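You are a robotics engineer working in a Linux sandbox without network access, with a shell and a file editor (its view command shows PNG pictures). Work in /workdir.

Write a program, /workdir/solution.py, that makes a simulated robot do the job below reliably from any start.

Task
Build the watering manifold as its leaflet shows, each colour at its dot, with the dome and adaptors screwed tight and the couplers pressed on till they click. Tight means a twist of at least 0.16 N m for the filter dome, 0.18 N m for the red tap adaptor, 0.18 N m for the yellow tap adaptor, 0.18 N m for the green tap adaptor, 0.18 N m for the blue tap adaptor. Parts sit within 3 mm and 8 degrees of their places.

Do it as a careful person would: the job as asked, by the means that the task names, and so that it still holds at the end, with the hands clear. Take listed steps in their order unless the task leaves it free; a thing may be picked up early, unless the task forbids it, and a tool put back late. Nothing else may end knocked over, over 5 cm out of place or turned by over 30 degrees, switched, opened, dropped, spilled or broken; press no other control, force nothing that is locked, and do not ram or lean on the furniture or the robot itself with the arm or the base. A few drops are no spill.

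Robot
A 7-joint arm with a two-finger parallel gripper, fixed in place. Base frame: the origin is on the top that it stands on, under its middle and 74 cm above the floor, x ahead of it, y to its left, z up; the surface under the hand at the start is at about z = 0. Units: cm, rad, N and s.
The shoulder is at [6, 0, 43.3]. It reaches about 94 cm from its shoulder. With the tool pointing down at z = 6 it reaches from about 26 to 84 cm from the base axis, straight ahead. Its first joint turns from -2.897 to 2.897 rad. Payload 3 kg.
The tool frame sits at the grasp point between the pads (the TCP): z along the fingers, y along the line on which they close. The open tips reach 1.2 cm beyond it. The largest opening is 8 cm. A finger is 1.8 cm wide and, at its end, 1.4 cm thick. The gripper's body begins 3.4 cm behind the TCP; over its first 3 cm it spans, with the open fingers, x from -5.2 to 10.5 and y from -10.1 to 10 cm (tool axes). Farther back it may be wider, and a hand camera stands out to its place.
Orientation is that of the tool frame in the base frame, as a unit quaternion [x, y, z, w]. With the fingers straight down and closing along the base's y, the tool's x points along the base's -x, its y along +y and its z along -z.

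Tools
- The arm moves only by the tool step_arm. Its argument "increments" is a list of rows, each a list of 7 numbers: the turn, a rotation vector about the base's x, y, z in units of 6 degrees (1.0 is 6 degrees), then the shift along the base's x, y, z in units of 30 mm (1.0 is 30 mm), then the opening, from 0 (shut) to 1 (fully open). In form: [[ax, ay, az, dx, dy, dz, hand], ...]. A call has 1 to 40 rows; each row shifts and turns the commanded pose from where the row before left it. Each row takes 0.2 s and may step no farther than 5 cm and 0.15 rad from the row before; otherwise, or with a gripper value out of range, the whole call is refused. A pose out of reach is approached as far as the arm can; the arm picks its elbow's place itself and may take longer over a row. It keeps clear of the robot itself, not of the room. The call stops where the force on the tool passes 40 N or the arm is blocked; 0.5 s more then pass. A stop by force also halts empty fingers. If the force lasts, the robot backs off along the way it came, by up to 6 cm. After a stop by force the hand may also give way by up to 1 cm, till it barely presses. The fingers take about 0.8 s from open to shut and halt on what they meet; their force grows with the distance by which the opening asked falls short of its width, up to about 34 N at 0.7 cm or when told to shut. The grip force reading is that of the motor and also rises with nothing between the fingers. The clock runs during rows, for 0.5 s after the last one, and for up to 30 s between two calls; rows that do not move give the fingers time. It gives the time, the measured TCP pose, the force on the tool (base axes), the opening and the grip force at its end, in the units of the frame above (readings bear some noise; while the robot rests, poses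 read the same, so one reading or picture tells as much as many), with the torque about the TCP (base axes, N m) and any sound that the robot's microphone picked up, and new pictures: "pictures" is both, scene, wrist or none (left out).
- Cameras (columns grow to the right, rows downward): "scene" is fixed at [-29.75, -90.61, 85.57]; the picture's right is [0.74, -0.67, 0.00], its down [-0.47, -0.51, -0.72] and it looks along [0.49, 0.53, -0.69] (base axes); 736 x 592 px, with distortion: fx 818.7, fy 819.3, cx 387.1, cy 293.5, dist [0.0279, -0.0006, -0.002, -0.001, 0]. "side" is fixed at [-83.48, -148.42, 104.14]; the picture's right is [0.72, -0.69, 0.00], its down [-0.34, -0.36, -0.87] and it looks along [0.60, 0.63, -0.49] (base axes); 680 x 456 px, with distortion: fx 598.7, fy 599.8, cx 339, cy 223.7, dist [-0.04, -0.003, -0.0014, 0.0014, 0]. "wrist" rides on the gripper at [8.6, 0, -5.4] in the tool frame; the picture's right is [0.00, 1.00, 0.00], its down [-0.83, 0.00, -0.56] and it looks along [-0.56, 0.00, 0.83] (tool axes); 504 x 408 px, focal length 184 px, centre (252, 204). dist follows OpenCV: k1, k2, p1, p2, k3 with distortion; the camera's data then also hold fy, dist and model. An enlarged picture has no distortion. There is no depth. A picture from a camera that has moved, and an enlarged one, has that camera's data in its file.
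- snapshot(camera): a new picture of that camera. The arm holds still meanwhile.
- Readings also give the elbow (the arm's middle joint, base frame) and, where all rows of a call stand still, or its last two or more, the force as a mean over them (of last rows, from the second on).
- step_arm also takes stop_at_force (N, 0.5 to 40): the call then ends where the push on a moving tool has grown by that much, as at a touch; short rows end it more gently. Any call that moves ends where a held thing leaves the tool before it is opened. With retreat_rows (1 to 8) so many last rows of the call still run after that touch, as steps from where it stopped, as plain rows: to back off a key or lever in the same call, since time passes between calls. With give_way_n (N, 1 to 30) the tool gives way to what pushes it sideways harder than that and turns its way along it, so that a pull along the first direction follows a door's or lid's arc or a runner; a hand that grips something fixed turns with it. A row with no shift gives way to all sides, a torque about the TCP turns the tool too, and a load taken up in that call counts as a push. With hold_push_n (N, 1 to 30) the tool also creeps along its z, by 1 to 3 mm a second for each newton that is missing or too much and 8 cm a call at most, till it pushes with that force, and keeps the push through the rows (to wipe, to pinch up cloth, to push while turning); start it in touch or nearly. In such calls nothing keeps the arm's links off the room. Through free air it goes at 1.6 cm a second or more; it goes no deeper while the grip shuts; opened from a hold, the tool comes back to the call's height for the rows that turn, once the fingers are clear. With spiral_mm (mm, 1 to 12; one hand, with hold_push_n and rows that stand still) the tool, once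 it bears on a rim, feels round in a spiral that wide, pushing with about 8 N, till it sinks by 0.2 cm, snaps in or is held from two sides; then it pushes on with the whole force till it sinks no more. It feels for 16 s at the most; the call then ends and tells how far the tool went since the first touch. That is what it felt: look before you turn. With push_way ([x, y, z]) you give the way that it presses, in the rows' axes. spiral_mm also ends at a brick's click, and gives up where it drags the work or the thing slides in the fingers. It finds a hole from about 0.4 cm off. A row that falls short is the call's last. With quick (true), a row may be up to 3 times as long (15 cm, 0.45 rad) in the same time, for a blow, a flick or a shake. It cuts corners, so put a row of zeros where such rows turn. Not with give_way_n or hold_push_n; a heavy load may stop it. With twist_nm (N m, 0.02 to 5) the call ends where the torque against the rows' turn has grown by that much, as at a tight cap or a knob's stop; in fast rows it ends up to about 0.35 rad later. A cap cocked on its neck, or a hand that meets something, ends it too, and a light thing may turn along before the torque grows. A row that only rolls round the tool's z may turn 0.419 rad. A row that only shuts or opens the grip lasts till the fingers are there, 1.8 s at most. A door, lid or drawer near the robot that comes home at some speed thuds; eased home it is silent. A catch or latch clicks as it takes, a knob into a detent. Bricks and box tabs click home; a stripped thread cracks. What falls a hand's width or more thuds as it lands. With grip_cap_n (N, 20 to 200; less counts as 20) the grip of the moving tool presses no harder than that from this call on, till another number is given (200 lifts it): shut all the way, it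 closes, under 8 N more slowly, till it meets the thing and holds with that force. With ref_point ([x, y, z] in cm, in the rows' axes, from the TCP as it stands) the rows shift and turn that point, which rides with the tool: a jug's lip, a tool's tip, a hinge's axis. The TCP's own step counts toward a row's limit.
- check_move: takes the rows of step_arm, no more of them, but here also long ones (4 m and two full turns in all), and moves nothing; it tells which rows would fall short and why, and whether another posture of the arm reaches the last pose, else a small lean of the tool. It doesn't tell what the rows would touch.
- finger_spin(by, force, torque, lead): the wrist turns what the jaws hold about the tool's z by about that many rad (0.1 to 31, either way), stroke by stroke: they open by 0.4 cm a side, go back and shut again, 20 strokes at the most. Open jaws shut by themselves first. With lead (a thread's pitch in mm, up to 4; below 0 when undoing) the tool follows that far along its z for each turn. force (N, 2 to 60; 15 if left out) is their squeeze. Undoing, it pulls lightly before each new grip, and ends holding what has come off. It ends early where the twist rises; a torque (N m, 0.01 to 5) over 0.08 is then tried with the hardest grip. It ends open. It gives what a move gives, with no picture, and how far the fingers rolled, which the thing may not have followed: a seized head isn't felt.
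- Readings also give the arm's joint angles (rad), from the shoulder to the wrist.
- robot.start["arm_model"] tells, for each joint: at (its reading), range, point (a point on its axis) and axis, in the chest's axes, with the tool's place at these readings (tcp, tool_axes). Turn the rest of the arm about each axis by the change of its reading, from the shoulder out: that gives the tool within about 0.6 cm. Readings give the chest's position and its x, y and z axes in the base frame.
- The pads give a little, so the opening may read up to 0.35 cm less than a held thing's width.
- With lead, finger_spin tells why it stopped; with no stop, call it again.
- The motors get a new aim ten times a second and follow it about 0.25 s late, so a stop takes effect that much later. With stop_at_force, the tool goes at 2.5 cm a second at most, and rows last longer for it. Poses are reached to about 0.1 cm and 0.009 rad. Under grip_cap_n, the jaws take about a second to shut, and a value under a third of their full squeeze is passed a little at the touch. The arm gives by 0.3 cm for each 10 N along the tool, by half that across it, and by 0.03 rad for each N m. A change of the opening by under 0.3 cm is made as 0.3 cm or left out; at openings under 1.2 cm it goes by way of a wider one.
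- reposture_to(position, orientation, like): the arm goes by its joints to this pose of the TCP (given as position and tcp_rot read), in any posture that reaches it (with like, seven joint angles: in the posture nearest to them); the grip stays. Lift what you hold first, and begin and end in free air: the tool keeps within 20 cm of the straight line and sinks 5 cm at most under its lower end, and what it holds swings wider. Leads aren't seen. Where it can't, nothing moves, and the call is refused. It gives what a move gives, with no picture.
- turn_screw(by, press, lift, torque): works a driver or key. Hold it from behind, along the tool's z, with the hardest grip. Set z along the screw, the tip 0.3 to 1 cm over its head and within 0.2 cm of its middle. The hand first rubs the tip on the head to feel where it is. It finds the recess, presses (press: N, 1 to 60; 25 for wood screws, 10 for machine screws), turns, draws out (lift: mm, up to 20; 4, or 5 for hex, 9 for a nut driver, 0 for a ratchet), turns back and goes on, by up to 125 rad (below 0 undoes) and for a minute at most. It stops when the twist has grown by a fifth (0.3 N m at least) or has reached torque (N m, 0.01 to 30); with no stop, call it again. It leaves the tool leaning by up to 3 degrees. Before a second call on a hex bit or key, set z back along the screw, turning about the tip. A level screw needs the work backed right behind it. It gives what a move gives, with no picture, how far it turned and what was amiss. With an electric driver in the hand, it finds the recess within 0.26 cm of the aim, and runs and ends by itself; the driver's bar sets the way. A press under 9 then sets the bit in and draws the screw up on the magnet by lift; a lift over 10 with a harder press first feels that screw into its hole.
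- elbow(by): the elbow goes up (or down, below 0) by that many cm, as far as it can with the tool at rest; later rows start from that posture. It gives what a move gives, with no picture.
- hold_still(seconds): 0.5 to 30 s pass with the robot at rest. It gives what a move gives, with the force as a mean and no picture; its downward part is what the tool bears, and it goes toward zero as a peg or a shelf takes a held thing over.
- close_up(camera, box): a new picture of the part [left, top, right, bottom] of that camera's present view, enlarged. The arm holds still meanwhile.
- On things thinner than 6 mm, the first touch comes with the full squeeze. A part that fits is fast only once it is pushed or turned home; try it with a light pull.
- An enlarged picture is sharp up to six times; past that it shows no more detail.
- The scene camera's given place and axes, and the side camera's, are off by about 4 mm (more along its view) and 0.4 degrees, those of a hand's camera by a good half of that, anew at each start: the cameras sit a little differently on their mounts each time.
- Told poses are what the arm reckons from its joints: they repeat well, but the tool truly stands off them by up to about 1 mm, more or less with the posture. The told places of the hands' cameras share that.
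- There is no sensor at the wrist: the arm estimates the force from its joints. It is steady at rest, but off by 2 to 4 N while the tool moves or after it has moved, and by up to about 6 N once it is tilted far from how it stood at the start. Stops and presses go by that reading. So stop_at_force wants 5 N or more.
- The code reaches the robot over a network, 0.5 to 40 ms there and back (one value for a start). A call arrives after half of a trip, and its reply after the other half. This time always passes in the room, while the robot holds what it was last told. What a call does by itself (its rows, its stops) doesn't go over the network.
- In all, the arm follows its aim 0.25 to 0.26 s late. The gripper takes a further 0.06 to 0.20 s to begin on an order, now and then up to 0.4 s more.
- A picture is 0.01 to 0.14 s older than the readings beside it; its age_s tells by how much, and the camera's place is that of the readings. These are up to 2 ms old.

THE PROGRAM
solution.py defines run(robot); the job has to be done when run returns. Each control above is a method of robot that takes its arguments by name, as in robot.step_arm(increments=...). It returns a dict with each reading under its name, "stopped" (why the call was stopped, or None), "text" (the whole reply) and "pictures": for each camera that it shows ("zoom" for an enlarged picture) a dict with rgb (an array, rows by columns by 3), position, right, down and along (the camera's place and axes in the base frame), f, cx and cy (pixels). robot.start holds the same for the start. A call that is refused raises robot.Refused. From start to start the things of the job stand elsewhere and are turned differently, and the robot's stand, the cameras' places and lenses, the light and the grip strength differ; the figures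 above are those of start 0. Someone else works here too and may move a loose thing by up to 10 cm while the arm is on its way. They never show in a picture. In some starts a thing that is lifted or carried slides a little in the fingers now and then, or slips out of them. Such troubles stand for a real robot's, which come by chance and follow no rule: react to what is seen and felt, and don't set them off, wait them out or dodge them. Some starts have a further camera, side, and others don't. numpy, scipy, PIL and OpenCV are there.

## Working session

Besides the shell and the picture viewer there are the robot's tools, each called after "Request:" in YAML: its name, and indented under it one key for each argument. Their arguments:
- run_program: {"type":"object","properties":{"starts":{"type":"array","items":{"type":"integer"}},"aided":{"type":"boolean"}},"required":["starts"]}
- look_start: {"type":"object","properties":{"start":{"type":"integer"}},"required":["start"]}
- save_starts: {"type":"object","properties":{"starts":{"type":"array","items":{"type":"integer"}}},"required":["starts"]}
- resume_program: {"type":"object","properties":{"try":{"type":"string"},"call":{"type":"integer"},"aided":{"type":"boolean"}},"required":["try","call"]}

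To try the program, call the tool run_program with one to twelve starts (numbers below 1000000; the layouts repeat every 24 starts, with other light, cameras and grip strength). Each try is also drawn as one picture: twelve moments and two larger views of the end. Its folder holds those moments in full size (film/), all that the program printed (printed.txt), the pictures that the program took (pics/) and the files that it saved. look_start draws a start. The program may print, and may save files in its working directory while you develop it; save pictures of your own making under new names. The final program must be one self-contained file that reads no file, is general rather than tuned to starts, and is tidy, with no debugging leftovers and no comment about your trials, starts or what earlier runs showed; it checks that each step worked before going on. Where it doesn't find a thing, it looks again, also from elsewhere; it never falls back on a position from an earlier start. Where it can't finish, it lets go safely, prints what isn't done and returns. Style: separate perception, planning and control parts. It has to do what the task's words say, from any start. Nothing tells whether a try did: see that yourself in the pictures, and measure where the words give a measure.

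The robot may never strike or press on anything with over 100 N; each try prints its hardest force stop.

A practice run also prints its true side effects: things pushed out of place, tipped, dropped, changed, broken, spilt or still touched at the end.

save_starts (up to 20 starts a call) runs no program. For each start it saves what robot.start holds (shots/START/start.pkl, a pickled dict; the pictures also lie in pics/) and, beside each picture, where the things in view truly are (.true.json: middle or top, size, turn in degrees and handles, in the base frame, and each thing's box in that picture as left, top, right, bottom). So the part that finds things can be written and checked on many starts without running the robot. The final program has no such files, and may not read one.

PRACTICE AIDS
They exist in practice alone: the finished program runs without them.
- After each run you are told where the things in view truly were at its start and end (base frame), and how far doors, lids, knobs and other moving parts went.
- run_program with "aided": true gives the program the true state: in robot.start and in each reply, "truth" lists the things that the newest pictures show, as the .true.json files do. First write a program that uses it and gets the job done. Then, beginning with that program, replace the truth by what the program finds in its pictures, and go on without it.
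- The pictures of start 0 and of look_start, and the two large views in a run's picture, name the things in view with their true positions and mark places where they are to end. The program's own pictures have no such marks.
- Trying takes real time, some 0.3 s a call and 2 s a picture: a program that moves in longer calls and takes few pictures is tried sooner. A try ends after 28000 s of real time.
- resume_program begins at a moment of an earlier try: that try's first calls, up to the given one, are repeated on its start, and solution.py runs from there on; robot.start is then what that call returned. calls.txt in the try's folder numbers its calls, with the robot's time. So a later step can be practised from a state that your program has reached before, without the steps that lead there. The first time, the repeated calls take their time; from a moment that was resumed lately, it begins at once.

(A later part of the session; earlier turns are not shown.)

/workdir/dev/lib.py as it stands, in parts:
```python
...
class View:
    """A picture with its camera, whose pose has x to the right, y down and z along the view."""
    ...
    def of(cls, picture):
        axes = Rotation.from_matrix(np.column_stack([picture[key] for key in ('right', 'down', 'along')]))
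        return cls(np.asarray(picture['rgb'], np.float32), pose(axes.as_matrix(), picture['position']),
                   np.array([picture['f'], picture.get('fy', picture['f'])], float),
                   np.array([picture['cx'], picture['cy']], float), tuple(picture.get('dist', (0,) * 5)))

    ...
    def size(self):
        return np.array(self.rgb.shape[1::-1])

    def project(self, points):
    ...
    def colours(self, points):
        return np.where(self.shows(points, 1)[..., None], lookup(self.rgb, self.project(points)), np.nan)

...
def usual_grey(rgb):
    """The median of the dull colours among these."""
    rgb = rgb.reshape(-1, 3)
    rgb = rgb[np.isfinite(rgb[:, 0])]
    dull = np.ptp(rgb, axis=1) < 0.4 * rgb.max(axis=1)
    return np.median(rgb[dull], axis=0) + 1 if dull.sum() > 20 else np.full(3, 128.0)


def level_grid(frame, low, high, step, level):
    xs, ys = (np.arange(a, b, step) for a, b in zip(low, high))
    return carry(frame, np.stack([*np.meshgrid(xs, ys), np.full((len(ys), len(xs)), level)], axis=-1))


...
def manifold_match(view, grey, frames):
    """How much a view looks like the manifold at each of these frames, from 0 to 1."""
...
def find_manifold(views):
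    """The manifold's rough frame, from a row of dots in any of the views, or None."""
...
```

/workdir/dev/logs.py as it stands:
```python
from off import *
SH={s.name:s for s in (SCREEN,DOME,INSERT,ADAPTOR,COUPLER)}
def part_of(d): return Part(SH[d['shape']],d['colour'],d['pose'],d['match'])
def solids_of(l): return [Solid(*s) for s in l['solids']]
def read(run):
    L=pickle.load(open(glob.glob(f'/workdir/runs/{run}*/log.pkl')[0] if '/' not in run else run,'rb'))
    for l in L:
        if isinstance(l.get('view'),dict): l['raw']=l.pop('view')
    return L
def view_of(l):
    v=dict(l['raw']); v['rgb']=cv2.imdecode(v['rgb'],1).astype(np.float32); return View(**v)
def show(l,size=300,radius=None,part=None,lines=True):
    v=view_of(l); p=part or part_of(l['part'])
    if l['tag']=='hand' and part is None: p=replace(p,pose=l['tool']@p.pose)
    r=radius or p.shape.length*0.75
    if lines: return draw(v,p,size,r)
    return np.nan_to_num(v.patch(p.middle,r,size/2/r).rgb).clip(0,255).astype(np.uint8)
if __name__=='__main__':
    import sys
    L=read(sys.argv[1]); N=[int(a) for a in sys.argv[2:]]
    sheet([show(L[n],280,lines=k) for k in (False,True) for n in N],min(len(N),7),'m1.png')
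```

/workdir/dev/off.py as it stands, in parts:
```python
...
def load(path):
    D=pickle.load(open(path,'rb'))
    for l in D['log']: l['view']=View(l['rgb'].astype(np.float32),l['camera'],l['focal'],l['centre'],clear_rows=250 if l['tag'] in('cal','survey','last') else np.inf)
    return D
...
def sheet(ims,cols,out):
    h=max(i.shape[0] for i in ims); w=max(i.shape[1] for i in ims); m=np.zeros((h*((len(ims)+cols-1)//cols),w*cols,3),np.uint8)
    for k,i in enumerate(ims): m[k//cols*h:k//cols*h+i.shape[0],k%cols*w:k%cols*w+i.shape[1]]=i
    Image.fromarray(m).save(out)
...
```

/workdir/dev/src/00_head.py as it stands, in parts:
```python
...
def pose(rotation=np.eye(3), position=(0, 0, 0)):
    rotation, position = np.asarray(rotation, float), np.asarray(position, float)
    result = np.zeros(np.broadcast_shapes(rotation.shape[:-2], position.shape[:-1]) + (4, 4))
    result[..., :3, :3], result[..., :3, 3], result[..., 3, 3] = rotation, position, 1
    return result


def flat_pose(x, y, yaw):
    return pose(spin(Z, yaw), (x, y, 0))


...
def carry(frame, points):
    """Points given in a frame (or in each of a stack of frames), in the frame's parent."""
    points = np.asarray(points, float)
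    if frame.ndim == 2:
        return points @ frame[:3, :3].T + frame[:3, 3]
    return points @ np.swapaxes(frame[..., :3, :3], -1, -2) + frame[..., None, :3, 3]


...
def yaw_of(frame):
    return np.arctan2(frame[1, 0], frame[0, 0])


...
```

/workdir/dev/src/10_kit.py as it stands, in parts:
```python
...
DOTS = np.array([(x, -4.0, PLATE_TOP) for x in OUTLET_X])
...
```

View /workdir/dev/m1.png

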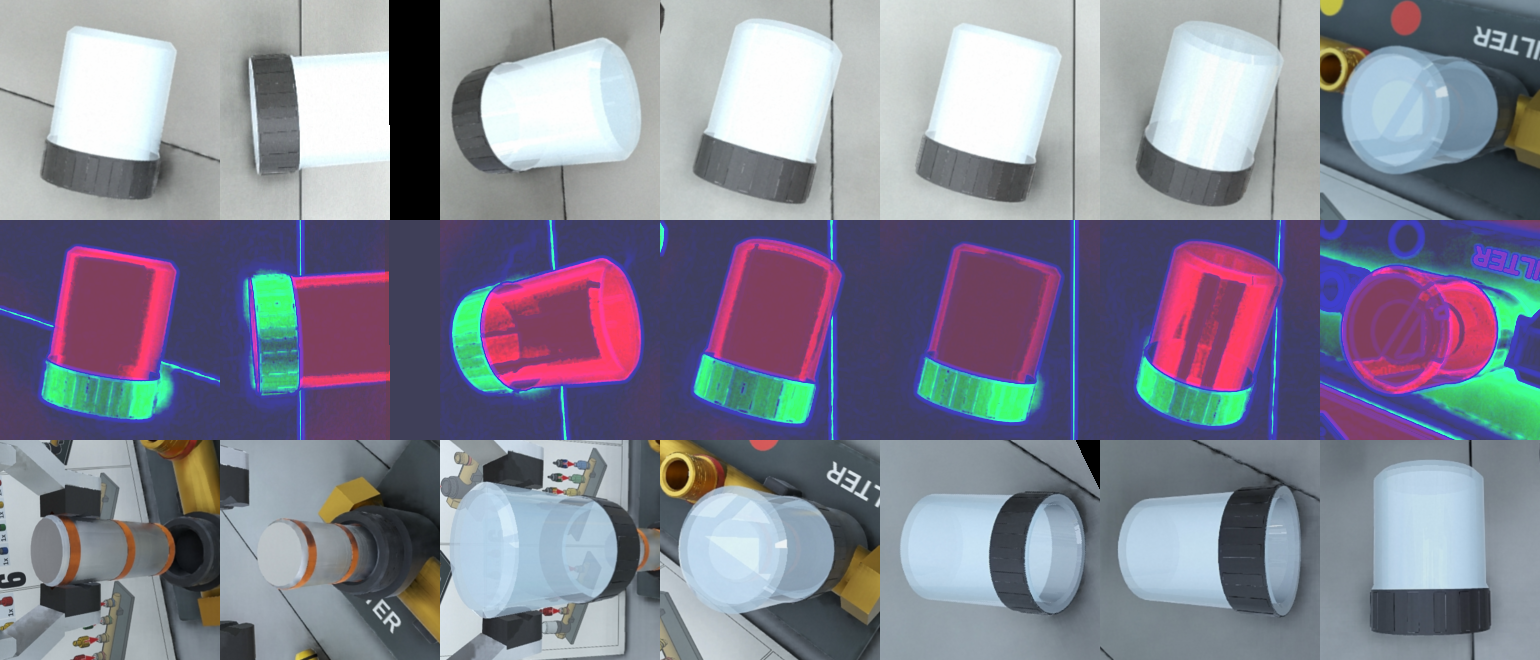

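```bash
cd /workdir/dev; ls ../runs/021_start3/pics | head -12; python3 - <<'E'
from logs import *
import json
ims=[]
for run,T in (('021_start3',(40.1,3.0,-90)),('021_start6',(38.6,-18.1,-134))):
    F=sorted(glob.glob(f'/workdir/runs/{run}/pics/*wrist.png'))[:9]
    for f in F:
        d=json.load(open(f[:-4]+'.json')); d['rgb']=np.array(Image.open(f).convert('RGB'))
        v=View.of(d); v.clear_rows=0.61*v.size[1]
        M=find_manifold([v])
        if M is None: print(f[-13:],None); continue
        e=np.hypot(M[0,3]-T[0],M[1,3]-T[1]); g=usual_grey(v.colours(level_grid(pose(),(-70,-95),(95,95),1,1.5)))
        print(f[-13:],M[:2,3],round(np.degrees(yaw_of(M))),manifold_match(v,g,np.array([M,flat_pose(T[0],T[1],np.radians(T[2]))])))
        if e>2:
            im=d['rgb'].copy()
            for u in v.project(carry(M,DOTS)):
                if np.isfinite(u).all(): cv2.circle(im,tuple(u.astype(int)),6,(255,0,255),1)
            ims.append(im)
sheet(ims,3,'m1.png')
E
```

```text
000_scene.json
000_scene.png
000_side.json
000_side.png
000_wrist.json
000_wrist.png
005_wrist.json
005_wrist.png
006_zoom.json
006_zoom.png
009_wrist.json
009_wrist.png
000_wrist.png [40.42  2.95] -91 [0.78 0.85]
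005_wrist.png [40.4  -3.69] -90 [0.54 0.5 ]
009_wrist.png [40.34  2.94] -90 [0.36 0.33]
013_wrist.png [40.14  3.07] -91 [0.72 0.68]
019_wrist.png [40.03  2.83] -91 [0.85 0.83]
025_wrist.png [40.4  -4.15] -96 [0.67 0.59]
030_wrist.png [40.42  2.87] -91 [0.73 0.71]
034_wrist.png [40.15  3.05] -90 [0.8  0.75]
040_wrist.png [40.   2.8] -91 [0.85 0.83]
000_wrist.png [ 43.32 -12.56] -132 [0.23 0.07]
005_wrist.png [ 34.23 -23.04] -134 [0.29 0.24]
009_wrist.png [ 38.74 -18.29] -135 [0.46 0.47]
014_wrist.png [ 38.85 -17.52] -133 [0.63 0.33]
020_wrist.png [ 38.41 -18.27] -135 [0.78 0.75]
027_wrist.png [ 38.76 -18.51] -135 [0.48 0.46]
032_wrist.png [ 38.9  -18.25] -135 [0.79 0.76]
036_wrist.png [ 38.65 -17.96] -135 [0.73 0.67]
042_wrist.png [ 38.37 -17.98] -133 [0.82 0.8 ]
```

View /workdir/dev/m1.png

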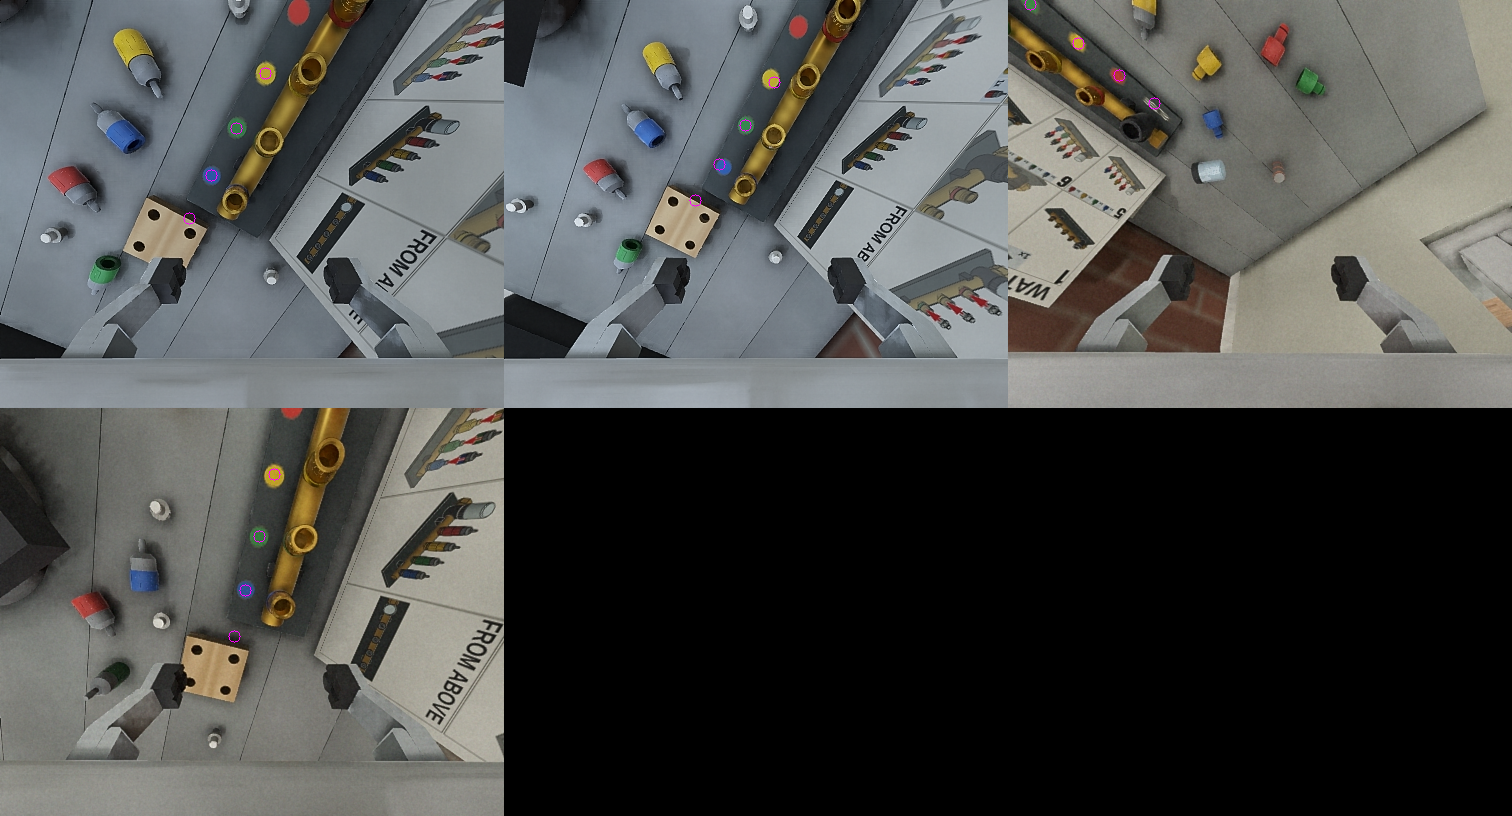

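```bash
cd /workdir/dev && wc -l src/*.py && cat mk.sh dbg.py stop2.py && cat src/00_head.py src/10_kit.py
```

```text
   137 src/00_head.py
   199 src/10_kit.py
   244 src/20_view.py
   270 src/22_parts.py
    86 src/23_stock.py
    36 src/24_eyes.py
   134 src/30_arm.py
   106 src/31_paths.py
   308 src/32_plans.py
    92 src/50_driver.py
   111 src/51_hand.py
   161 src/55_scout.py
   220 src/58_job.py
  2104 total
#!/bin/bash
cd /workdir/dev; cat src/[0-5]*.py "$@" > ../solution.py


# ---- development harness ----
import pickle, time, traceback
np.set_printoptions(precision=2, suppress=True, linewidth=200)
LOG=[]; NOW={'hand':None,'truth':[]}
def say(*a):
    h=NOW['hand']; line='%6.1f '%(h.reply['time_s'] if h else 0)+' '.join(str(x) for x in a)
    with open('trace.txt','a') as f: f.write(line+'\n')
def short(p): return '%s %s %s t%d m%.2f'%(p.colour or '',p.shape.name.split()[-1],p.middle,round(np.degrees(p.tilt)),p.match)
def true_near(p,middle=None):
    m=p.middle if middle is None else middle
    T=[t for t in NOW['truth'] if p.shape.name in t['name'] and (p.colour or '') in t['name']]
    return min(T,key=lambda t:np.linalg.norm(t['centre']-m),default=None)
def wrap(owner,name,after=None,before=None):
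    old=getattr(owner,name) if not isinstance(owner,dict) else owner[name]
    def new(*a,**k):
        if before: before(*a,**k)
        try: r=old(*a,**k)
        except Trouble as e:
            if not getattr(e,'said',0): e.said=1; say('TROUBLE in',name,':',e,'| tool',NOW['hand'].tool[:3,3],'w',NOW['hand'].width)
            raise
        if after: after(r,*a,**k)
        return r
    if isinstance(owner,dict): owner[name]=new
    else: setattr(owner,name,new)
def keep(tag,view,**k):
    v=replace(view,rgb=cv2.imencode('.jpg',view.rgb.astype(np.uint8),[1,97,cv2.IMWRITE_JPEG_SAMPLING_FACTOR,cv2.IMWRITE_JPEG_SAMPLING_FACTOR_444])[1]).__dict__
    LOG.append(dict(tag=tag,view=v,t=NOW['hand'].reply['time_s'],truth=NOW['truth'],**k)); return len(LOG)-1
def pd(p): return dict(shape=p.shape.name,colour=p.colour,pose=p.pose,match=p.match)
def sd(S): return [(s.pose,s.half,s.margin) for s in S]
def a_identify(r,view,target,shapes,colour,solids,level=0.0,**k):
    n=keep('identify',view,target=target,shapes=[s.name for s in shapes],colour=colour,solids=sd(solids),level=level,part=pd(r)); t=true_near(r)
    say('  #%d identify'%n,short(r),'d%.0f'%np.linalg.norm(view.eye-target),('err %s tilt %d dyaw %.0f'%(r.middle-t['centre'],t['tilt'],np.degrees(wrapped(np.arctan2(r.axis[1],r.axis[0])-np.radians(t['yaw'])))*(5<t['tilt']<175))) if t else '')
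def pitch_of(p): return np.degrees(np.arctan2(p.axis[0],-p.axis[2]))
def a_inhand(r,view,tool,held,opening,grey):
    n=keep('hand',view,tool=tool,held=pd(held),opening=opening,grey=grey,part=pd(r)); t=true_near(r,carry(tool,r.middle))
    say('  #%d in hand'%n,'thought',held.middle,'seen',r.middle-held.middle,'pitch %.1f m%.2f w%.2f'%(pitch_of(r),r.match,opening),('true %s tilt %d'%(carry(inverse(tool),t['centre'])-held.middle,t['tilt'])) if t else '')
def a_seat(r,view,part,solids,grey):
    n=keep('seat',view,nominal=pd(part),solids=sd(solids),grey=grey,part=pd(r)); t=true_near(r)
    say('  #%d on seat'%n,r.middle-part.middle,'m%.2f'%r.match,('true %s tilt %d'%(t['centre']-part.middle,t['tilt'])) if t else '')
G=globals()
wrap(G,'identify',a_identify); wrap(G,'fit_in_hand',a_inhand); wrap(G,'fit_on_seat',a_seat)
wrap(G,'fit_manifold',lambda r,m,s,with_mount=False: say('  manifold',r[0][:3,3],'%.2f'%np.degrees(yaw_of(r[0])),'n',len(s),'misfit %.3f'%r[2],*((r[1][:3,3],) if with_mount else ())))
wrap(Overview,'spots',lambda r,o: say('  #%d overview'%keep('overview',o.view,manifold=o.world.manifold,bench=o.world.bench),len(r),'spots'))
wrap(Scout,'survey',lambda r,s: say('survey:',len(s.world.loose),'parts; block',bool(s.world.block)))
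wrap(Scout,'look_round',before=lambda s,p,side=None: say(' look round',p))
wrap(Scout,'check_manifold',lambda r,s,sh: r>0.15 and say('  manifold moved %.2f'%r))
wrap(Builder,'fill',lambda r,s,seat: say('DONE',seat),lambda s,seat: say('SEAT',seat))
wrap(Builder,'next_move',lambda r,s,seat: say(' move',short(r.part),'open',r.opening,'skew %.0f'%np.degrees(np.arcsin(abs(r.pick.tool[:3,1]@r.part.axis))),'z',r.pick.tool[:3,2],'cost %.1f'%r.pick.cost,*(('to',r.place.tool[:3,3],'%.1f'%r.place.cost) if r.place else ())))
wrap(Builder,'pick',lambda r,s,m: say(' picked' if r else ' NOT AS PLANNED','w',s.hand.width))
wrap(Hand,'touch',lambda r,s,g,expected=0: (r>0 or expected>0.3) and say('  touch left %.2f'%r,'at',s.tool[:3,3],'lateral',(s.tool[:3,3]-g[:3,3])[:2]))
wrap(Hand,'feel_for_bore',lambda r,s: say('  SPIRAL',s.tool[:3,3],s.reply['stopped'],s.reply['text'][-300:].replace('\n','; ')))
wrap(Hand,'press',lambda r,s,until: say('  pressed',s.tool[:3,3],s.sounds))
wrap(Hand,'shove',lambda r,s: say('  SHOVE',s.tool[:3,3],s.sounds))
TW=[]
wrap(Driver,'roll',lambda r,s,*a,**k: TW.append(s.twist))
def a_screw(r,s,home,seat): say('  screwed',r,'free',np.array(TW[:12]),'then',np.array(TW[12:]),'force',s.force); TW.clear()
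wrap(Hand,'screw',a_screw)
wrap(Hand,'resists_pull',lambda r,s: say('  PULL',r))
for n in ('set_down','approach','lower','fasten','recover','free_hand','put_away','reach_for','fetch'): wrap(Builder,n)
wrap(Hand,'travel')
def a_note(r,s,reply,aim=None):
    NOW['hand']=s
    st=reply.get('stopped')
    if st and 'as much as was asked' not in st: say('  STOP',st[:110],s.tool[:3,3])
    if reply.get('heard') and 'snap' not in str(reply['heard']): say('  HEARD',reply['heard'])
wrap(Driver,'note',a_note)
class Spy:
    def __init__(s,r): s.r=r; s.start=r.start; s.Refused=r.Refused
    def __getattr__(s,n):
        f=getattr(s.r,n)
        def g(*a,**k):
            try: r=f(*a,**k)
            except s.r.Refused as e: say('  REFUSED',n,str(e)[:90]); raise
            if r.get('pictures') and 'truth' in r: NOW['truth']=r['truth']
            return r
        return g
plain_run=run
def run(robot):
    t0=time.time()
    try: plain_run(Spy(robot))
    except Exception: say(traceback.format_exc()); print(traceback.format_exc()[-1200:])
    finally:
        pickle.dump(LOG,open('log.pkl','wb')); say('real %.0f s'%(time.time()-t0))
_fill=Builder.fill
def fill2(s,seat):
    _fill(s,seat)
    if seat.shape is DOME: raise KeyError('enough')
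Builder.fill=fill2
"""Build the watering manifold: screen, dome, inserts, adaptors and couplers, in the leaflet's order.

Lengths are in cm, angles in rad unless named degrees; poses are 4 x 4 matrices in the base frame.
The file runs from geometry and the kit's shapes through perception, planning and control to the job.
"""
from contextlib import suppress
from dataclasses import dataclass, field, replace
from functools import cache, cached_property
from itertools import chain, groupby, product

import cv2
import numpy as np
from scipy.optimize import least_squares
from scipy.spatial.transform import Rotation


class Trouble(Exception):
    """A step did not work out."""


# ======================================================================================
# Geometry
# ======================================================================================

X, Y, Z = np.eye(3)


def unit(v):
    v = np.asarray(v, float)
    return v / np.maximum(np.linalg.norm(v, axis=-1, keepdims=True), 1e-12)


def spin(axis, angle):
    """Rotation matrices about a unit axis, for one angle or an array of them."""
    angle = np.asarray(angle, float)[..., None, None]
    cross = np.cross(np.eye(3), axis)
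    return np.eye(3) + np.sin(angle) * cross + (1 - np.cos(angle)) * (cross @ cross)


def pose(rotation=np.eye(3), position=(0, 0, 0)):
    rotation, position = np.asarray(rotation, float), np.asarray(position, float)
    result = np.zeros(np.broadcast_shapes(rotation.shape[:-2], position.shape[:-1]) + (4, 4))
    result[..., :3, :3], result[..., :3, 3], result[..., 3, 3] = rotation, position, 1
    return result


def flat_pose(x, y, yaw):
    return pose(spin(Z, yaw), (x, y, 0))


def axis_pose(position, axis):
    """A pose whose z is the given axis."""
    z = unit(axis)
    y = unit(np.cross(Z, z)) if abs(z[2]) < 0.9 else unit(np.cross(z, X))
    return pose(np.column_stack([np.cross(y, z), y, z]), position)


def inverse(frame):
    back = np.swapaxes(frame[..., :3, :3], -1, -2)
    return pose(back, -(back @ frame[..., :3, 3:])[..., 0])


def carry(frame, points):
    """Points given in a frame (or in each of a stack of frames), in the frame's parent."""
    points = np.asarray(points, float)
    if frame.ndim == 2:
        return points @ frame[:3, :3].T + frame[:3, 3]
    return points @ np.swapaxes(frame[..., :3, :3], -1, -2) + frame[..., None, :3, 3]


def shifted(frame, offset):
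    return pose(frame[..., :3, :3], frame[..., :3, 3] + offset)


def yaw_of(frame):
    return np.arctan2(frame[1, 0], frame[0, 0])


def angle_between(a, b):
    return np.arccos(np.clip(np.sum(unit(a) * unit(b), axis=-1), -1, 1))


def turn_between(a, b):
    """The rotation vector that takes the orientation of pose a to that of pose b."""
    return Rotation.from_matrix(b[:3, :3] @ a[:3, :3].T).as_rotvec()


def wrapped(angle):
    return (angle + np.pi) % (2 * np.pi) - np.pi


@dataclass
class Solid:
    """A box (three half sizes) or a cylinder along z (radius and half length) about its pose."""
    pose: np.ndarray
    half: tuple
    margin: float = 0.0

    def distance(self, points):
        local = np.abs((points - self.pose[:3, 3]) @ self.pose[:3, :3])
        if len(self.half) == 2:
            local = np.stack([np.hypot(local[..., 0], local[..., 1]), local[..., 2]], axis=-1)
        beyond = local - self.half
        outside = np.sqrt(np.square(np.maximum(beyond, 0)).sum(axis=-1))
        return outside + np.minimum(beyond.max(axis=-1), 0) - self.margin

    def cuts(self, start, end):
        """Whether the straight lines from start to end pass through the solid."""
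        start, end = ((points - self.pose[:3, 3]) @ self.pose[:3, :3] for points in (start, end))
        run, half = end - start + 1e-9, np.array(self.half) + self.margin
        sides = slice(0, 3) if len(half) == 3 else slice(2, 3)
        shares = np.stack([(sign * half[-(sides.stop - sides.start):] - start[..., sides]) / run[..., sides]
                           for sign in (-1, 1)])
        enter, leave = shares.min(axis=0).max(axis=-1), shares.max(axis=0).min(axis=-1)
        if len(half) == 2:
            square = np.sum(run[..., :2] ** 2, axis=-1)
            nearest = -np.sum(start[..., :2] * run[..., :2], axis=-1) / square
            room = half[0] ** 2 - np.sum((start[..., :2] + nearest[..., None] * run[..., :2]) ** 2, axis=-1)
            chord = np.sign(room) * np.sqrt(np.abs(room) / square)
            enter, leave = np.maximum(enter, nearest - chord), np.minimum(leave, nearest + chord)
        return np.maximum(enter, 0) < np.minimum(leave, 1)


def ring(radius, z, count):
    angles = np.linspace(0, 2 * np.pi, count, endpoint=False)
    return np.column_stack([radius * np.cos(angles), radius * np.sin(angles), np.full(count, z)])


def box(frame, low, high, margin=0.0):
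    low, high = np.array(low, float), np.array(high, float)
    return Solid(frame @ pose(position=(low + high) / 2), tuple((high - low) / 2), margin)


def post(frame, radius, bottom, top, x=0.0, y=0.0, margin=0.0):
    return Solid(frame @ pose(position=(x, y, (bottom + top) / 2)), (radius, (top - bottom) / 2), margin)


# ======================================================================================
# The kit and the bench
# ======================================================================================

COLOURS = ('red', 'yellow', 'green', 'blue')


@dataclass(eq=False)
class Shape:
    """A turned part. Its outline runs from the middle of its bottom round to that of its top,
    as (radius, height, paint of the face that starts there); 'own' is the part's own colour."""
    name: str
    outline: tuple
    rests: tuple        # tilts of the axis, in degrees, at which it stays put on the bench
    stack: tuple        # cylinders that enclose it, each as radius, bottom and top
    barrel: tuple       # bottom and top of the stretch that is gripped from the side
    hold: float         # height of the TCP over the part's bottom when it is held from above
    girth: float        # width between the pads when it is held so
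    squeeze: float = 200.0  # cap on the grip, in N

    @cached_property
    def profile(self):
        return np.array([corner[:2] for corner in self.outline], float)

    @cached_property
    def length(self):
        return self.profile[:, 1].max()

    @cached_property
    def radius(self):
        return self.profile[:, 0].max()

    @cached_property
    def middle(self):
        return np.array([0, 0, self.length / 2])

    @cached_property
    def hull(self):
        return np.vstack([ring(radius, z, 12) for radius, z in self.profile if radius > 0])

    def fits_grip(self, width):
        return abs(width - self.girth) < 0.35

    def resting(self, place, tilt, heading, level=0.0):
        """The pose with its middle over a place, its axis tilted towards a heading, on a level surface."""
        axis = spin(Z, heading) @ (np.sin(tilt), 0, np.cos(tilt))
        lowest = np.min((self.profile[:, 1] - self.length / 2) * np.cos(tilt) - self.profile[:, 0] * np.sin(tilt))
        return axis_pose(np.array([*place[:2], level - lowest]) - self.length / 2 * axis, axis)


SCREEN = Shape('filter screen', (
    (0, 0, 'light'), (1.12, 0, 'light'), (1.25, 0.15, 'orange'), (1.25, 0.6, 'grey'), (1.25, 2.8, 'orange'),
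    (1.25, 3.2, 'grey'), (1.25, 5.4, 'orange'), (1.25, 5.85, 'light'), (1.12, 6.0, 'light'), (0, 6.0, None)),
    rests=(0, 90), stack=((1.25, 0, 6.0),), barrel=(0.2, 5.8), hold=5.2, girth=2.45, squeeze=20.0)
DOME = Shape('filter dome', (
    (0, 1.5, 'dim'), (2.05, 1.5, 'black'), (2.05, 0, 'black'), (2.4, 0, 'black'), (2.4, 1.6, 'black'),
    (2.3, 1.7, 'pale'), (2.3, 6.1, 'pale'), (2.0, 6.4, 'pale'), (0, 6.4, None)),
    rests=(0, 90, 180), stack=((2.4, 0, 6.4),), barrel=(1.7, 6.1), hold=5.0, girth=4.7, squeeze=20.0)
INSERT = Shape('flow insert', (
    (0, 0, 'white'), (0.62, 0, 'white'), (0.72, 0.1, 'white'), (0.72, 1.15, 'white'), (1.1, 1.15, 'white'),
    (1.1, 1.45, 'white'), (0.65, 1.45, 'white'), (0.65, 2.4, 'white'), (0.57, 2.5, 'white'), (0, 2.5, None)),
    rests=(0, 71, 116, 180), stack=((0.72, 0, 1.15), (1.1, 1.15, 1.45), (0.65, 1.45, 2.5)), barrel=(1.15, 1.45),
    hold=2.95, girth=1.2)
ADAPTOR = Shape('tap adaptor', (
    (0, 2.0, 'own'), (1.3, 2.0, 'own'), (1.3, 0, 'own'), (1.6, 0, 'own'), (1.6, 2.5, 'own'), (1.48, 2.7, 'own'),
    (0.78, 2.7, 'own'), (0.78, 4.25, 'black'), (0.78, 4.5, 'own'), (0.78, 4.7, 'own'), (0.55, 5.0, 'own'),
    (0, 5.0, None)),
    rests=(0, 90), stack=((1.6, 0, 2.7), (0.78, 2.7, 5.0)), barrel=(0.0, 2.5), hold=2.3, girth=3.1)
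COUPLER = Shape('hose coupler', (
    (0, 2.3, 'dim'), (0.9, 2.3, 'own'), (0.9, 0, 'own'), (1.5, 0, 'own'), (1.5, 2.4, 'own'), (1.36, 2.4, 'grey'),
    (1.36, 3.7, 'grey'), (0.8, 4.35, 'grey'), (0.36, 4.35, 'grey'), (0.42, 5.45, 'grey'), (0.3, 6.0, 'grey'),
    (0, 6.0, None)),
    rests=(0, 90), stack=((1.5, 0, 4.0), (0.55, 4.0, 6.0)), barrel=(0.0, 2.4), hold=3.75, girth=2.6)


@dataclass(eq=False)
class Part:
    shape: Shape
    colour: str
    pose: np.ndarray
    match: float = 1.0      # how well it agreed with the picture

    @property
    def axis(self):
        return self.pose[:3, 2]

    @property
    def middle(self):
        return carry(self.pose, self.shape.middle)

    @property
    def tilt(self):
        return angle_between(self.axis, Z)

    def solids(self, margin=0.0):
        return [post(self.pose, *cylinder, margin=margin) for cylinder in self.shape.stack]


# The manifold's frame lies under its middle, x running from the filter to the last outlet.
PLATE_TOP = 1.5
RIM_HEIGHT = 7.5
HOUSING_X = -13.5
OUTLET_X = np.array([-6.0, 0.5, 7.0, 13.5])
DOTS = np.array([(x, -4.0, PLATE_TOP) for x in OUTLET_X])
DOT_RADIUS = 1.1

# The bench's frame lies at the middle of the leaflet's foot, y pointing behind the leaflet.
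LEAFLET_WIDTH, LEAFLET_HEIGHT, LEAFLET_LEAN = 42.0, 29.7, 0.47
BENCH_HALF_WIDTH, BENCH_FRONT, BENCH_BACK = 55.0, -58.0, 19.0
BLOCK_HEIGHT = 1.8
BENCH_TOP = box(pose(), (-300, -300, -50), (300, 300, 0))


def leaflet_face(bench):
    """A frame in the leaflet's face: x along its foot, y up its slope, z towards the reader."""
    return bench @ pose(spin(X, np.pi / 2 - LEAFLET_LEAN))


@dataclass(eq=False)
class Seat:
    """A place on the manifold. The heights are those of the part's bottom."""
    shape: Shape
    colour: str
    x: float
    home: float         # when it is home
    entered: float      # it has found its bore or thread if it gets this far down
    mouth: float        # where it first meets anything
    fastening: str      # 'drop', 'press', 'screw' or 'click'
    twist: float = 0.0  # N m that count as tight
    filled: bool = False    # its part is on it
    done: bool = False      # and is home and fast

    def __str__(self):
        owner = self.colour or ('' if self.x == HOUSING_X else f'outlet {list(OUTLET_X).index(self.x) + 1}')
        return f'{owner} {self.shape.name}'.strip()


def seats_in_order(dot_colours):
    outlets = list(zip(OUTLET_X, dot_colours))
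    return ([Seat(SCREEN, None, HOUSING_X, 6.0, 6.3, RIM_HEIGHT, 'drop'),
             Seat(DOME, None, HOUSING_X, 6.3, 7.15, 12.0, 'screw', 0.16)]
            + [Seat(INSERT, None, x, 6.35, 7.1, RIM_HEIGHT, 'press') for x, _ in outlets]
            + [Seat(ADAPTOR, colour, x, 6.4, 7.15, 8.9, 'screw', 0.18) for x, colour in outlets]
            + [Seat(COUPLER, colour, x, 9.1, 9.8, 11.4, 'click') for x, colour in outlets])


@dataclass
class World:
    """What is known of the bench and of the things on it."""
    manifold: np.ndarray
    bench: np.ndarray
    block: Solid = None
    loose: list = field(default_factory=list)
    seats: list = field(default_factory=list)

    def on_seat(self, seat, bottom=None):
        frame = self.manifold @ pose(position=(seat.x, 0, seat.home if bottom is None else bottom))
        return Part(seat.shape, seat.colour, frame)

    def leaflet(self):
        half = LEAFLET_WIDTH / 2
        return box(leaflet_face(self.bench), (-half, 0, -9), (half, LEAFLET_HEIGHT, 0), margin=0.5)

    def walls(self):
        return [box(self.bench, (-300, BENCH_BACK, 0), (300, 300, 300)),
                box(self.bench, (-300, -300, 0), (-BENCH_HALF_WIDTH, 300, 300)),
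                box(self.bench, (BENCH_HALF_WIDTH, -300, 0), (300, 300, 60))]

    def plate(self):
        return box(self.manifold, (-18, -5.5, 0), (18, 5.5, PLATE_TOP))

    def pipework(self, without=None):
        """The manifold above its plate, with the parts that are on it."""
        frame = self.manifold
        return ([box(frame, (-18, -1.9, PLATE_TOP), (16.8, 1.9, 5.5)),
                 post(frame, 2.3, PLATE_TOP, 5.9, x=HOUSING_X), post(frame, 1.95, 5.9, RIM_HEIGHT, x=HOUSING_X)]
                + [post(frame, 1.3, 5.5, RIM_HEIGHT, x=x) for x in OUTLET_X]
                + [solid for seat in self.seats if seat.filled and seat is not without
                   for solid in self.on_seat(seat).solids()])

    def solids(self, without=None):
        """Everything that stands on the bench or round it, but for one loose part or that of one seat."""
        return (self.walls() + [self.leaflet(), self.plate()] + self.pipework(without) + [self.block] * bool(self.block)
                + [solid for part in self.loose if part is not without for solid in part.solids()])

    def tallest(self):
        return max([RIM_HEIGHT] + [seat.home + seat.shape.length for seat in self.seats if seat.filled])

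    def level_at(self, place):
        """The height of the surface under a place: the manifold's plate, the block or the bench."""
        for solid, height in ((self.plate(), PLATE_TOP), (self.block, BLOCK_HEIGHT)):
            if solid and solid.distance(np.array([*place[:2], 1.0])) < 0:
                return height
        return 0.0

    def parts_for(self, seat):
        return [part for part in self.loose if part.shape is seat.shape and part.colour == seat.colour]
```

```bash
cd /workdir/dev && cat src/20_view.py
```

```text
# ======================================================================================
# Perception: pictures and paints
# ======================================================================================

HUES = {'red': 2, 'orange': 20, 'wood': 29, 'brass': 42, 'yellow': 47, 'green': 128, 'blue': -140}
HUE_SPREADS = {'red': 12, 'orange': 9, 'brass': 16, 'yellow': 12, 'green': 36, 'blue': 24}
OPPONENTS = np.array([[2 / 3, 0], [-1 / 3, 3 ** -0.5], [-1 / 3, -3 ** -0.5]], np.float32)


def ramp(value, start, end):
    return np.clip((value - start) / (end - start), 0, 1)


def lookup(image, pixels):
    """Bilinear samples of an image; nan outside it."""
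    flat = np.nan_to_num(pixels.reshape(-1, 2) - 0.5, nan=-9).astype(np.float32)
    count, width = len(flat), 1024
    flat = np.vstack([flat, np.zeros((-count % width, 2), np.float32)]).reshape(-1, width, 2)
    values = cv2.remap(image, flat, None, cv2.INTER_LINEAR, borderMode=cv2.BORDER_CONSTANT, borderValue=(np.nan,) * 4)
    return values.reshape(-1, *image.shape[2:])[:count].reshape(pixels.shape[:-1] + image.shape[2:])


@dataclass
class View:
    """A picture with its camera, whose pose has x to the right, y down and z along the view."""
    rgb: np.ndarray
    camera: np.ndarray
    focal: np.ndarray
    centre: np.ndarray
    distortion: tuple = (0,) * 5
    clear_rows: float = np.inf      # farther down the hand itself is in the picture

    @classmethod
    def of(cls, picture):
        axes = Rotation.from_matrix(np.column_stack([picture[key] for key in ('right', 'down', 'along')]))
        return cls(np.asarray(picture['rgb'], np.float32), pose(axes.as_matrix(), picture['position']),
                   np.array([picture['f'], picture.get('fy', picture['f'])], float),
                   np.array([picture['cx'], picture['cy']], float), tuple(picture.get('dist', (0,) * 5)))

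    @property
    def eye(self):
        return self.camera[:3, 3]

    @property
    def size(self):
        return np.array(self.rgb.shape[1::-1])

    def project(self, points):
        local = (points - self.eye) @ self.camera[:3, :3]
        depth = np.where(local[..., 2] > 0.3 * np.linalg.norm(local, axis=-1), local[..., 2], np.nan)
        x, y = local[..., 0] / depth, local[..., 1] / depth
        if any(self.distortion):
            k1, k2, p1, p2, k3 = self.distortion
            r2 = np.minimum(x * x + y * y, 3.0)
            gain = 1 + r2 * (k1 + r2 * (k2 + r2 * k3))
            x, y = (x * gain + 2 * p1 * x * y + p2 * (r2 + 2 * x * x),
                    y * gain + 2 * p2 * x * y + p1 * (r2 + 2 * y * y))
        return np.stack([x, y], axis=-1) * self.focal + self.centre

    def rays(self, pixels):
        """Directions through pixels of a view without distortion."""
        slopes = (pixels - self.centre) / self.focal
        return np.concatenate([slopes, np.ones_like(slopes[..., :1])], axis=-1) @ self.camera[:3, :3].T

    def on_level(self, pixels, level):
        rays = self.rays(pixels)
        return self.eye + rays * ((level - self.eye[2]) / np.minimum(rays[..., 2:], -1e-6))

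    def shows(self, points, border=2):
        pixels = self.project(points)
        return ((pixels > border) & (pixels < np.minimum(self.size, (np.inf, self.clear_rows)) - border)).all(axis=-1)

    def colours(self, points):
        return np.where(self.shows(points, 1)[..., None], lookup(self.rgb, self.project(points)), np.nan)

    def patch(self, target, radius, scale):
        """The surroundings of a point, as a camera turned straight at it sees them at `scale` px a cm."""
        size = 2 * int(radius * scale)
        distance = np.linalg.norm(target - self.eye)
        patch = View(None, axis_pose(self.eye, target - self.eye), np.full(2, scale * distance), np.full(2, size / 2))
        pixels = np.stack(np.meshgrid(*[np.arange(size) + 0.5] * 2), axis=-1)
        coarser = self.focal[0] / ((target - self.eye) @ self.camera[:3, 2]) / scale
        rgb = cv2.GaussianBlur(self.rgb, (0, 0), 0.5 * coarser) if coarser > 1 else self.rgb
        patch.rgb = lookup(rgb, self.project(self.eye + patch.rays(pixels)))
        return patch


class Tints:
    """Lightness, saturation and hue of colours, measured against the grey of the bench."""

    def __init__(self, rgb, grey):
        relative = np.nan_to_num(rgb / grey, nan=1.0)
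        self.light = relative.mean(axis=-1)
        chroma = relative @ OPPONENTS / np.maximum(self.light, 0.2)[..., None]
        self.saturation = np.linalg.norm(chroma, axis=-1)
        self.hue = np.degrees(np.arctan2(chroma[..., 1], chroma[..., 0]))

    def near_hue(self, hue, tolerance):
        return ramp(np.abs((self.hue - hue + 180) % 360 - 180), 1.5 * tolerance, 0.75 * tolerance)

    def vivid(self, paint, tolerance=None):
        return ramp(self.saturation, 0.16, 0.32) * self.near_hue(HUES[paint], tolerance or HUE_SPREADS[paint])


def usual_grey(rgb):
    """The median of the dull colours among these."""
    rgb = rgb.reshape(-1, 3)
    rgb = rgb[np.isfinite(rgb[:, 0])]
    dull = np.ptp(rgb, axis=1) < 0.4 * rgb.max(axis=1)
    return np.median(rgb[dull], axis=0) + 1 if dull.sum() > 20 else np.full(3, 128.0)


def level_grid(frame, low, high, step, level):
    xs, ys = (np.arange(a, b, step) for a, b in zip(low, high))
    return carry(frame, np.stack([*np.meshgrid(xs, ys), np.full((len(ys), len(xs)), level)], axis=-1))


def blobs(mask, least):
    """The connected pieces of a mask that have at least so many pixels, as masks."""
    count, labels, stats, _ = cv2.connectedComponentsWithStats(mask.astype(np.uint8))
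    return [labels == label for label in range(1, count) if stats[label, cv2.CC_STAT_AREA] >= least]


def hidden(eye, points, solids):
    """Which points lie behind or inside one of the solids, seen from the eye."""
    result = np.zeros(np.broadcast_shapes(np.shape(eye), points.shape)[:-1], bool)
    for solid in solids:
        result |= solid.cuts(eye, points)
    return result


# ======================================================================================
# Perception: manifold, leaflet and block
# ======================================================================================

def manifold_match(view, grey, frames):
    """How much a view looks like the manifold at each of these frames, from 0 to 1."""
    def tints(points):
        return Tints(view.colours(carry(frames, points)), grey)

    dots = tints(DOTS)
    spots = np.max([dots.vivid(colour, 18) for colour in COLOURS], axis=0).mean(axis=-1)
    pipe = tints([(x, 0, 4.5) for x in np.arange(-10.0, 16.0)]).vivid('brass').mean(axis=-1)
    plate = tints([(x, y, PLATE_TOP) for x in np.linspace(-16.5, 16.5, 16) for y in (-4.2, 4.2)])
    around = tints([(x, y, 0) for x in np.linspace(-20, 20, 7) for y in (-8, 8)]).light
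    dark = ramp(plate.light / np.median(around, axis=-1, keepdims=True), 0.85, 0.7) * (plate.saturation < 0.3)
    return spots ** 2 * pipe * dark.mean(axis=-1)


def find_manifold(views):
    """The manifold's rough frame, from a row of dots in any of the views, or None."""
    step, spacing = 0.25, OUTLET_X[1] - OUTLET_X[0]
    grid = level_grid(pose(), (-70, -95), (95, 95), step, PLATE_TOP)
    best, best_match = None, 0.12
    for view in views:
        rgb = view.colours(grid)
        grey = usual_grey(rgb)
        tints = Tints(rgb, grey)
        spots = [grid[blob].mean(axis=0) for colour in COLOURS
                 for blob in blobs(tints.vivid(colour, 18) > 0.5, 1.0 / step ** 2) if blob.sum() < 9 / step ** 2]
        frames = []
        for a, b in product(spots, spots):
            gaps = np.linalg.norm(b - a) / spacing
            if 1 <= round(gaps) <= 3 and abs(gaps / round(gaps) - 1) < 0.1:
                row = flat_pose(*(a + b)[:2] / 2, np.arctan2(b[1] - a[1], b[0] - a[0]))
                frames += [row @ flat_pose(-x - round(gaps) * spacing / 2, -DOTS[0, 1], 0)
                           for x in OUTLET_X[:-round(gaps)]]
        if frames:
            matches = manifold_match(view, grey, np.array(frames))
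            if matches.max() > best_match:
                best, best_match = frames[matches.argmax()], matches.max()
    return best


def find_dots(view, manifold, reach):
    """The dots that a view shows whole, each within reach of its place: (number, colour, pixel)."""
    step, found = 0.04, []
    for number, dot in enumerate(DOTS):
        span = DOT_RADIUS + reach + 0.3
        grid = level_grid(manifold, dot[:2] - span, dot[:2] + span, step, PLATE_TOP)
        rgb = view.colours(grid)
        tints = Tints(rgb, usual_grey(rgb) * 2)
        for colour in COLOURS:
            for blob in blobs(tints.vivid(colour, 18) > 0.5, 2.5 / step ** 2):
                disc = dot_disc(np.nan_to_num(rgb), grid, grid[blob].mean(axis=0), step)
                if disc is not None and view.shows(disc + ring(DOT_RADIUS + 0.2, 0, 8)).all():
                    found.append((number, colour, view.project(disc)))
    return found


def dot_disc(rgb, grid, guess, step):
    """The middle of the disc about a guess, cut out halfway between its colour and the plate's."""
    distance = np.linalg.norm(grid - guess, axis=-1)
    inner = np.median(rgb[distance < 0.6 * DOT_RADIUS], axis=0)
    outer = np.median(rgb[np.abs(distance - DOT_RADIUS - 0.3) < 0.08], axis=0)
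    share = (rgb - outer) @ (inner - outer) / max(np.sum((inner - outer) ** 2), 1.0)
    points = grid[(share > 0.5) & (distance < DOT_RADIUS + 0.3)]
    if abs(np.sqrt(len(points) / np.pi) * step - DOT_RADIUS) > 0.13:
        return None
    spread = np.sqrt(np.linalg.eigvalsh(np.cov(points[:, :2].T)))
    return points.mean(axis=0) if spread[1] < 1.1 * spread[0] and spread[1] < 0.58 * DOT_RADIUS else None


def fit_manifold(manifold, sightings, with_mount=False):
    """The manifold's frame that explains sightings of dots, given as (view, dot's number, pixel).

    With `with_mount` the error in the hand camera's told pose is found too. Returns the frame, that
    error and the largest misfit in cm."""
    def unpack(x):
        mount = pose(Rotation.from_rotvec(x[7:]).as_matrix(), x[4:7]) if with_mount else pose()
        return manifold @ pose(spin(Z, x[3]), x[:3]), mount

    def misfits(x):
        frame, mount = unpack(x)
        return np.array([(replace(view, camera=view.camera @ mount).project(carry(frame, DOTS[number])) - pixel)
                         * np.linalg.norm(carry(frame, DOTS[number]) - view.eye) / view.focal
                         for view, number, pixel in sightings])

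    leeway = np.array([5, 5, 0.002, 0.2] + [0.3] * 3 + [0.006] * 3) if with_mount else np.array([5, 5, 0.1, 0.1])
    x = least_squares(lambda x: np.r_[misfits(x).ravel() / 0.015, x / leeway], 0 * leeway, x_scale=leeway).x
    return *unpack(x), np.abs(misfits(x)).max()


def find_bench(views, manifold):
    """The bench's frame, from the leaflet's outline on the far side of the manifold."""
    if manifold[:3, 1] @ manifold[:3, 3] < 0:
        manifold = manifold @ flat_pose(0, 0, np.pi)
    half, along = LEAFLET_WIDTH / 2, np.linspace(0.06, 0.94, 9)
    outline = np.array([((2 * t - 1) * half, y, 0) for y in (0, LEAFLET_HEIGHT) for t in along]
                       + [(x, t * LEAFLET_HEIGHT, 0) for x in (-half, half) for t in along])
    inward = np.repeat([Y, -Y, X, -X], len(along), axis=0)
    bench = manifold @ flat_pose(0, 9, 0)
    for spans, steps, gap in (((12, 6, 0.2), (1, 0.75, 0.025), 0.8), ((1.2, 1.2, 0.03), (0.3, 0.3, 0.01), 0.5)):
        frames = np.array([bench @ flat_pose(*offset)
                           for offset in product(*(np.arange(-s, s + 1e-6, d) for s, d in zip(spans, steps)))])
        total = np.zeros(len(frames))
        for view in views:
            inside, outside = (view.colours(carry(leaflet_face(frames), outline + side * gap * inward))[..., 1]
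                               for side in (0.8, -1.2))
            total += np.nansum(np.clip((inside - outside) / (inside + outside + 1), -0.15, 0.15), axis=1)
        bench = frames[total.argmax()]
    return bench
```

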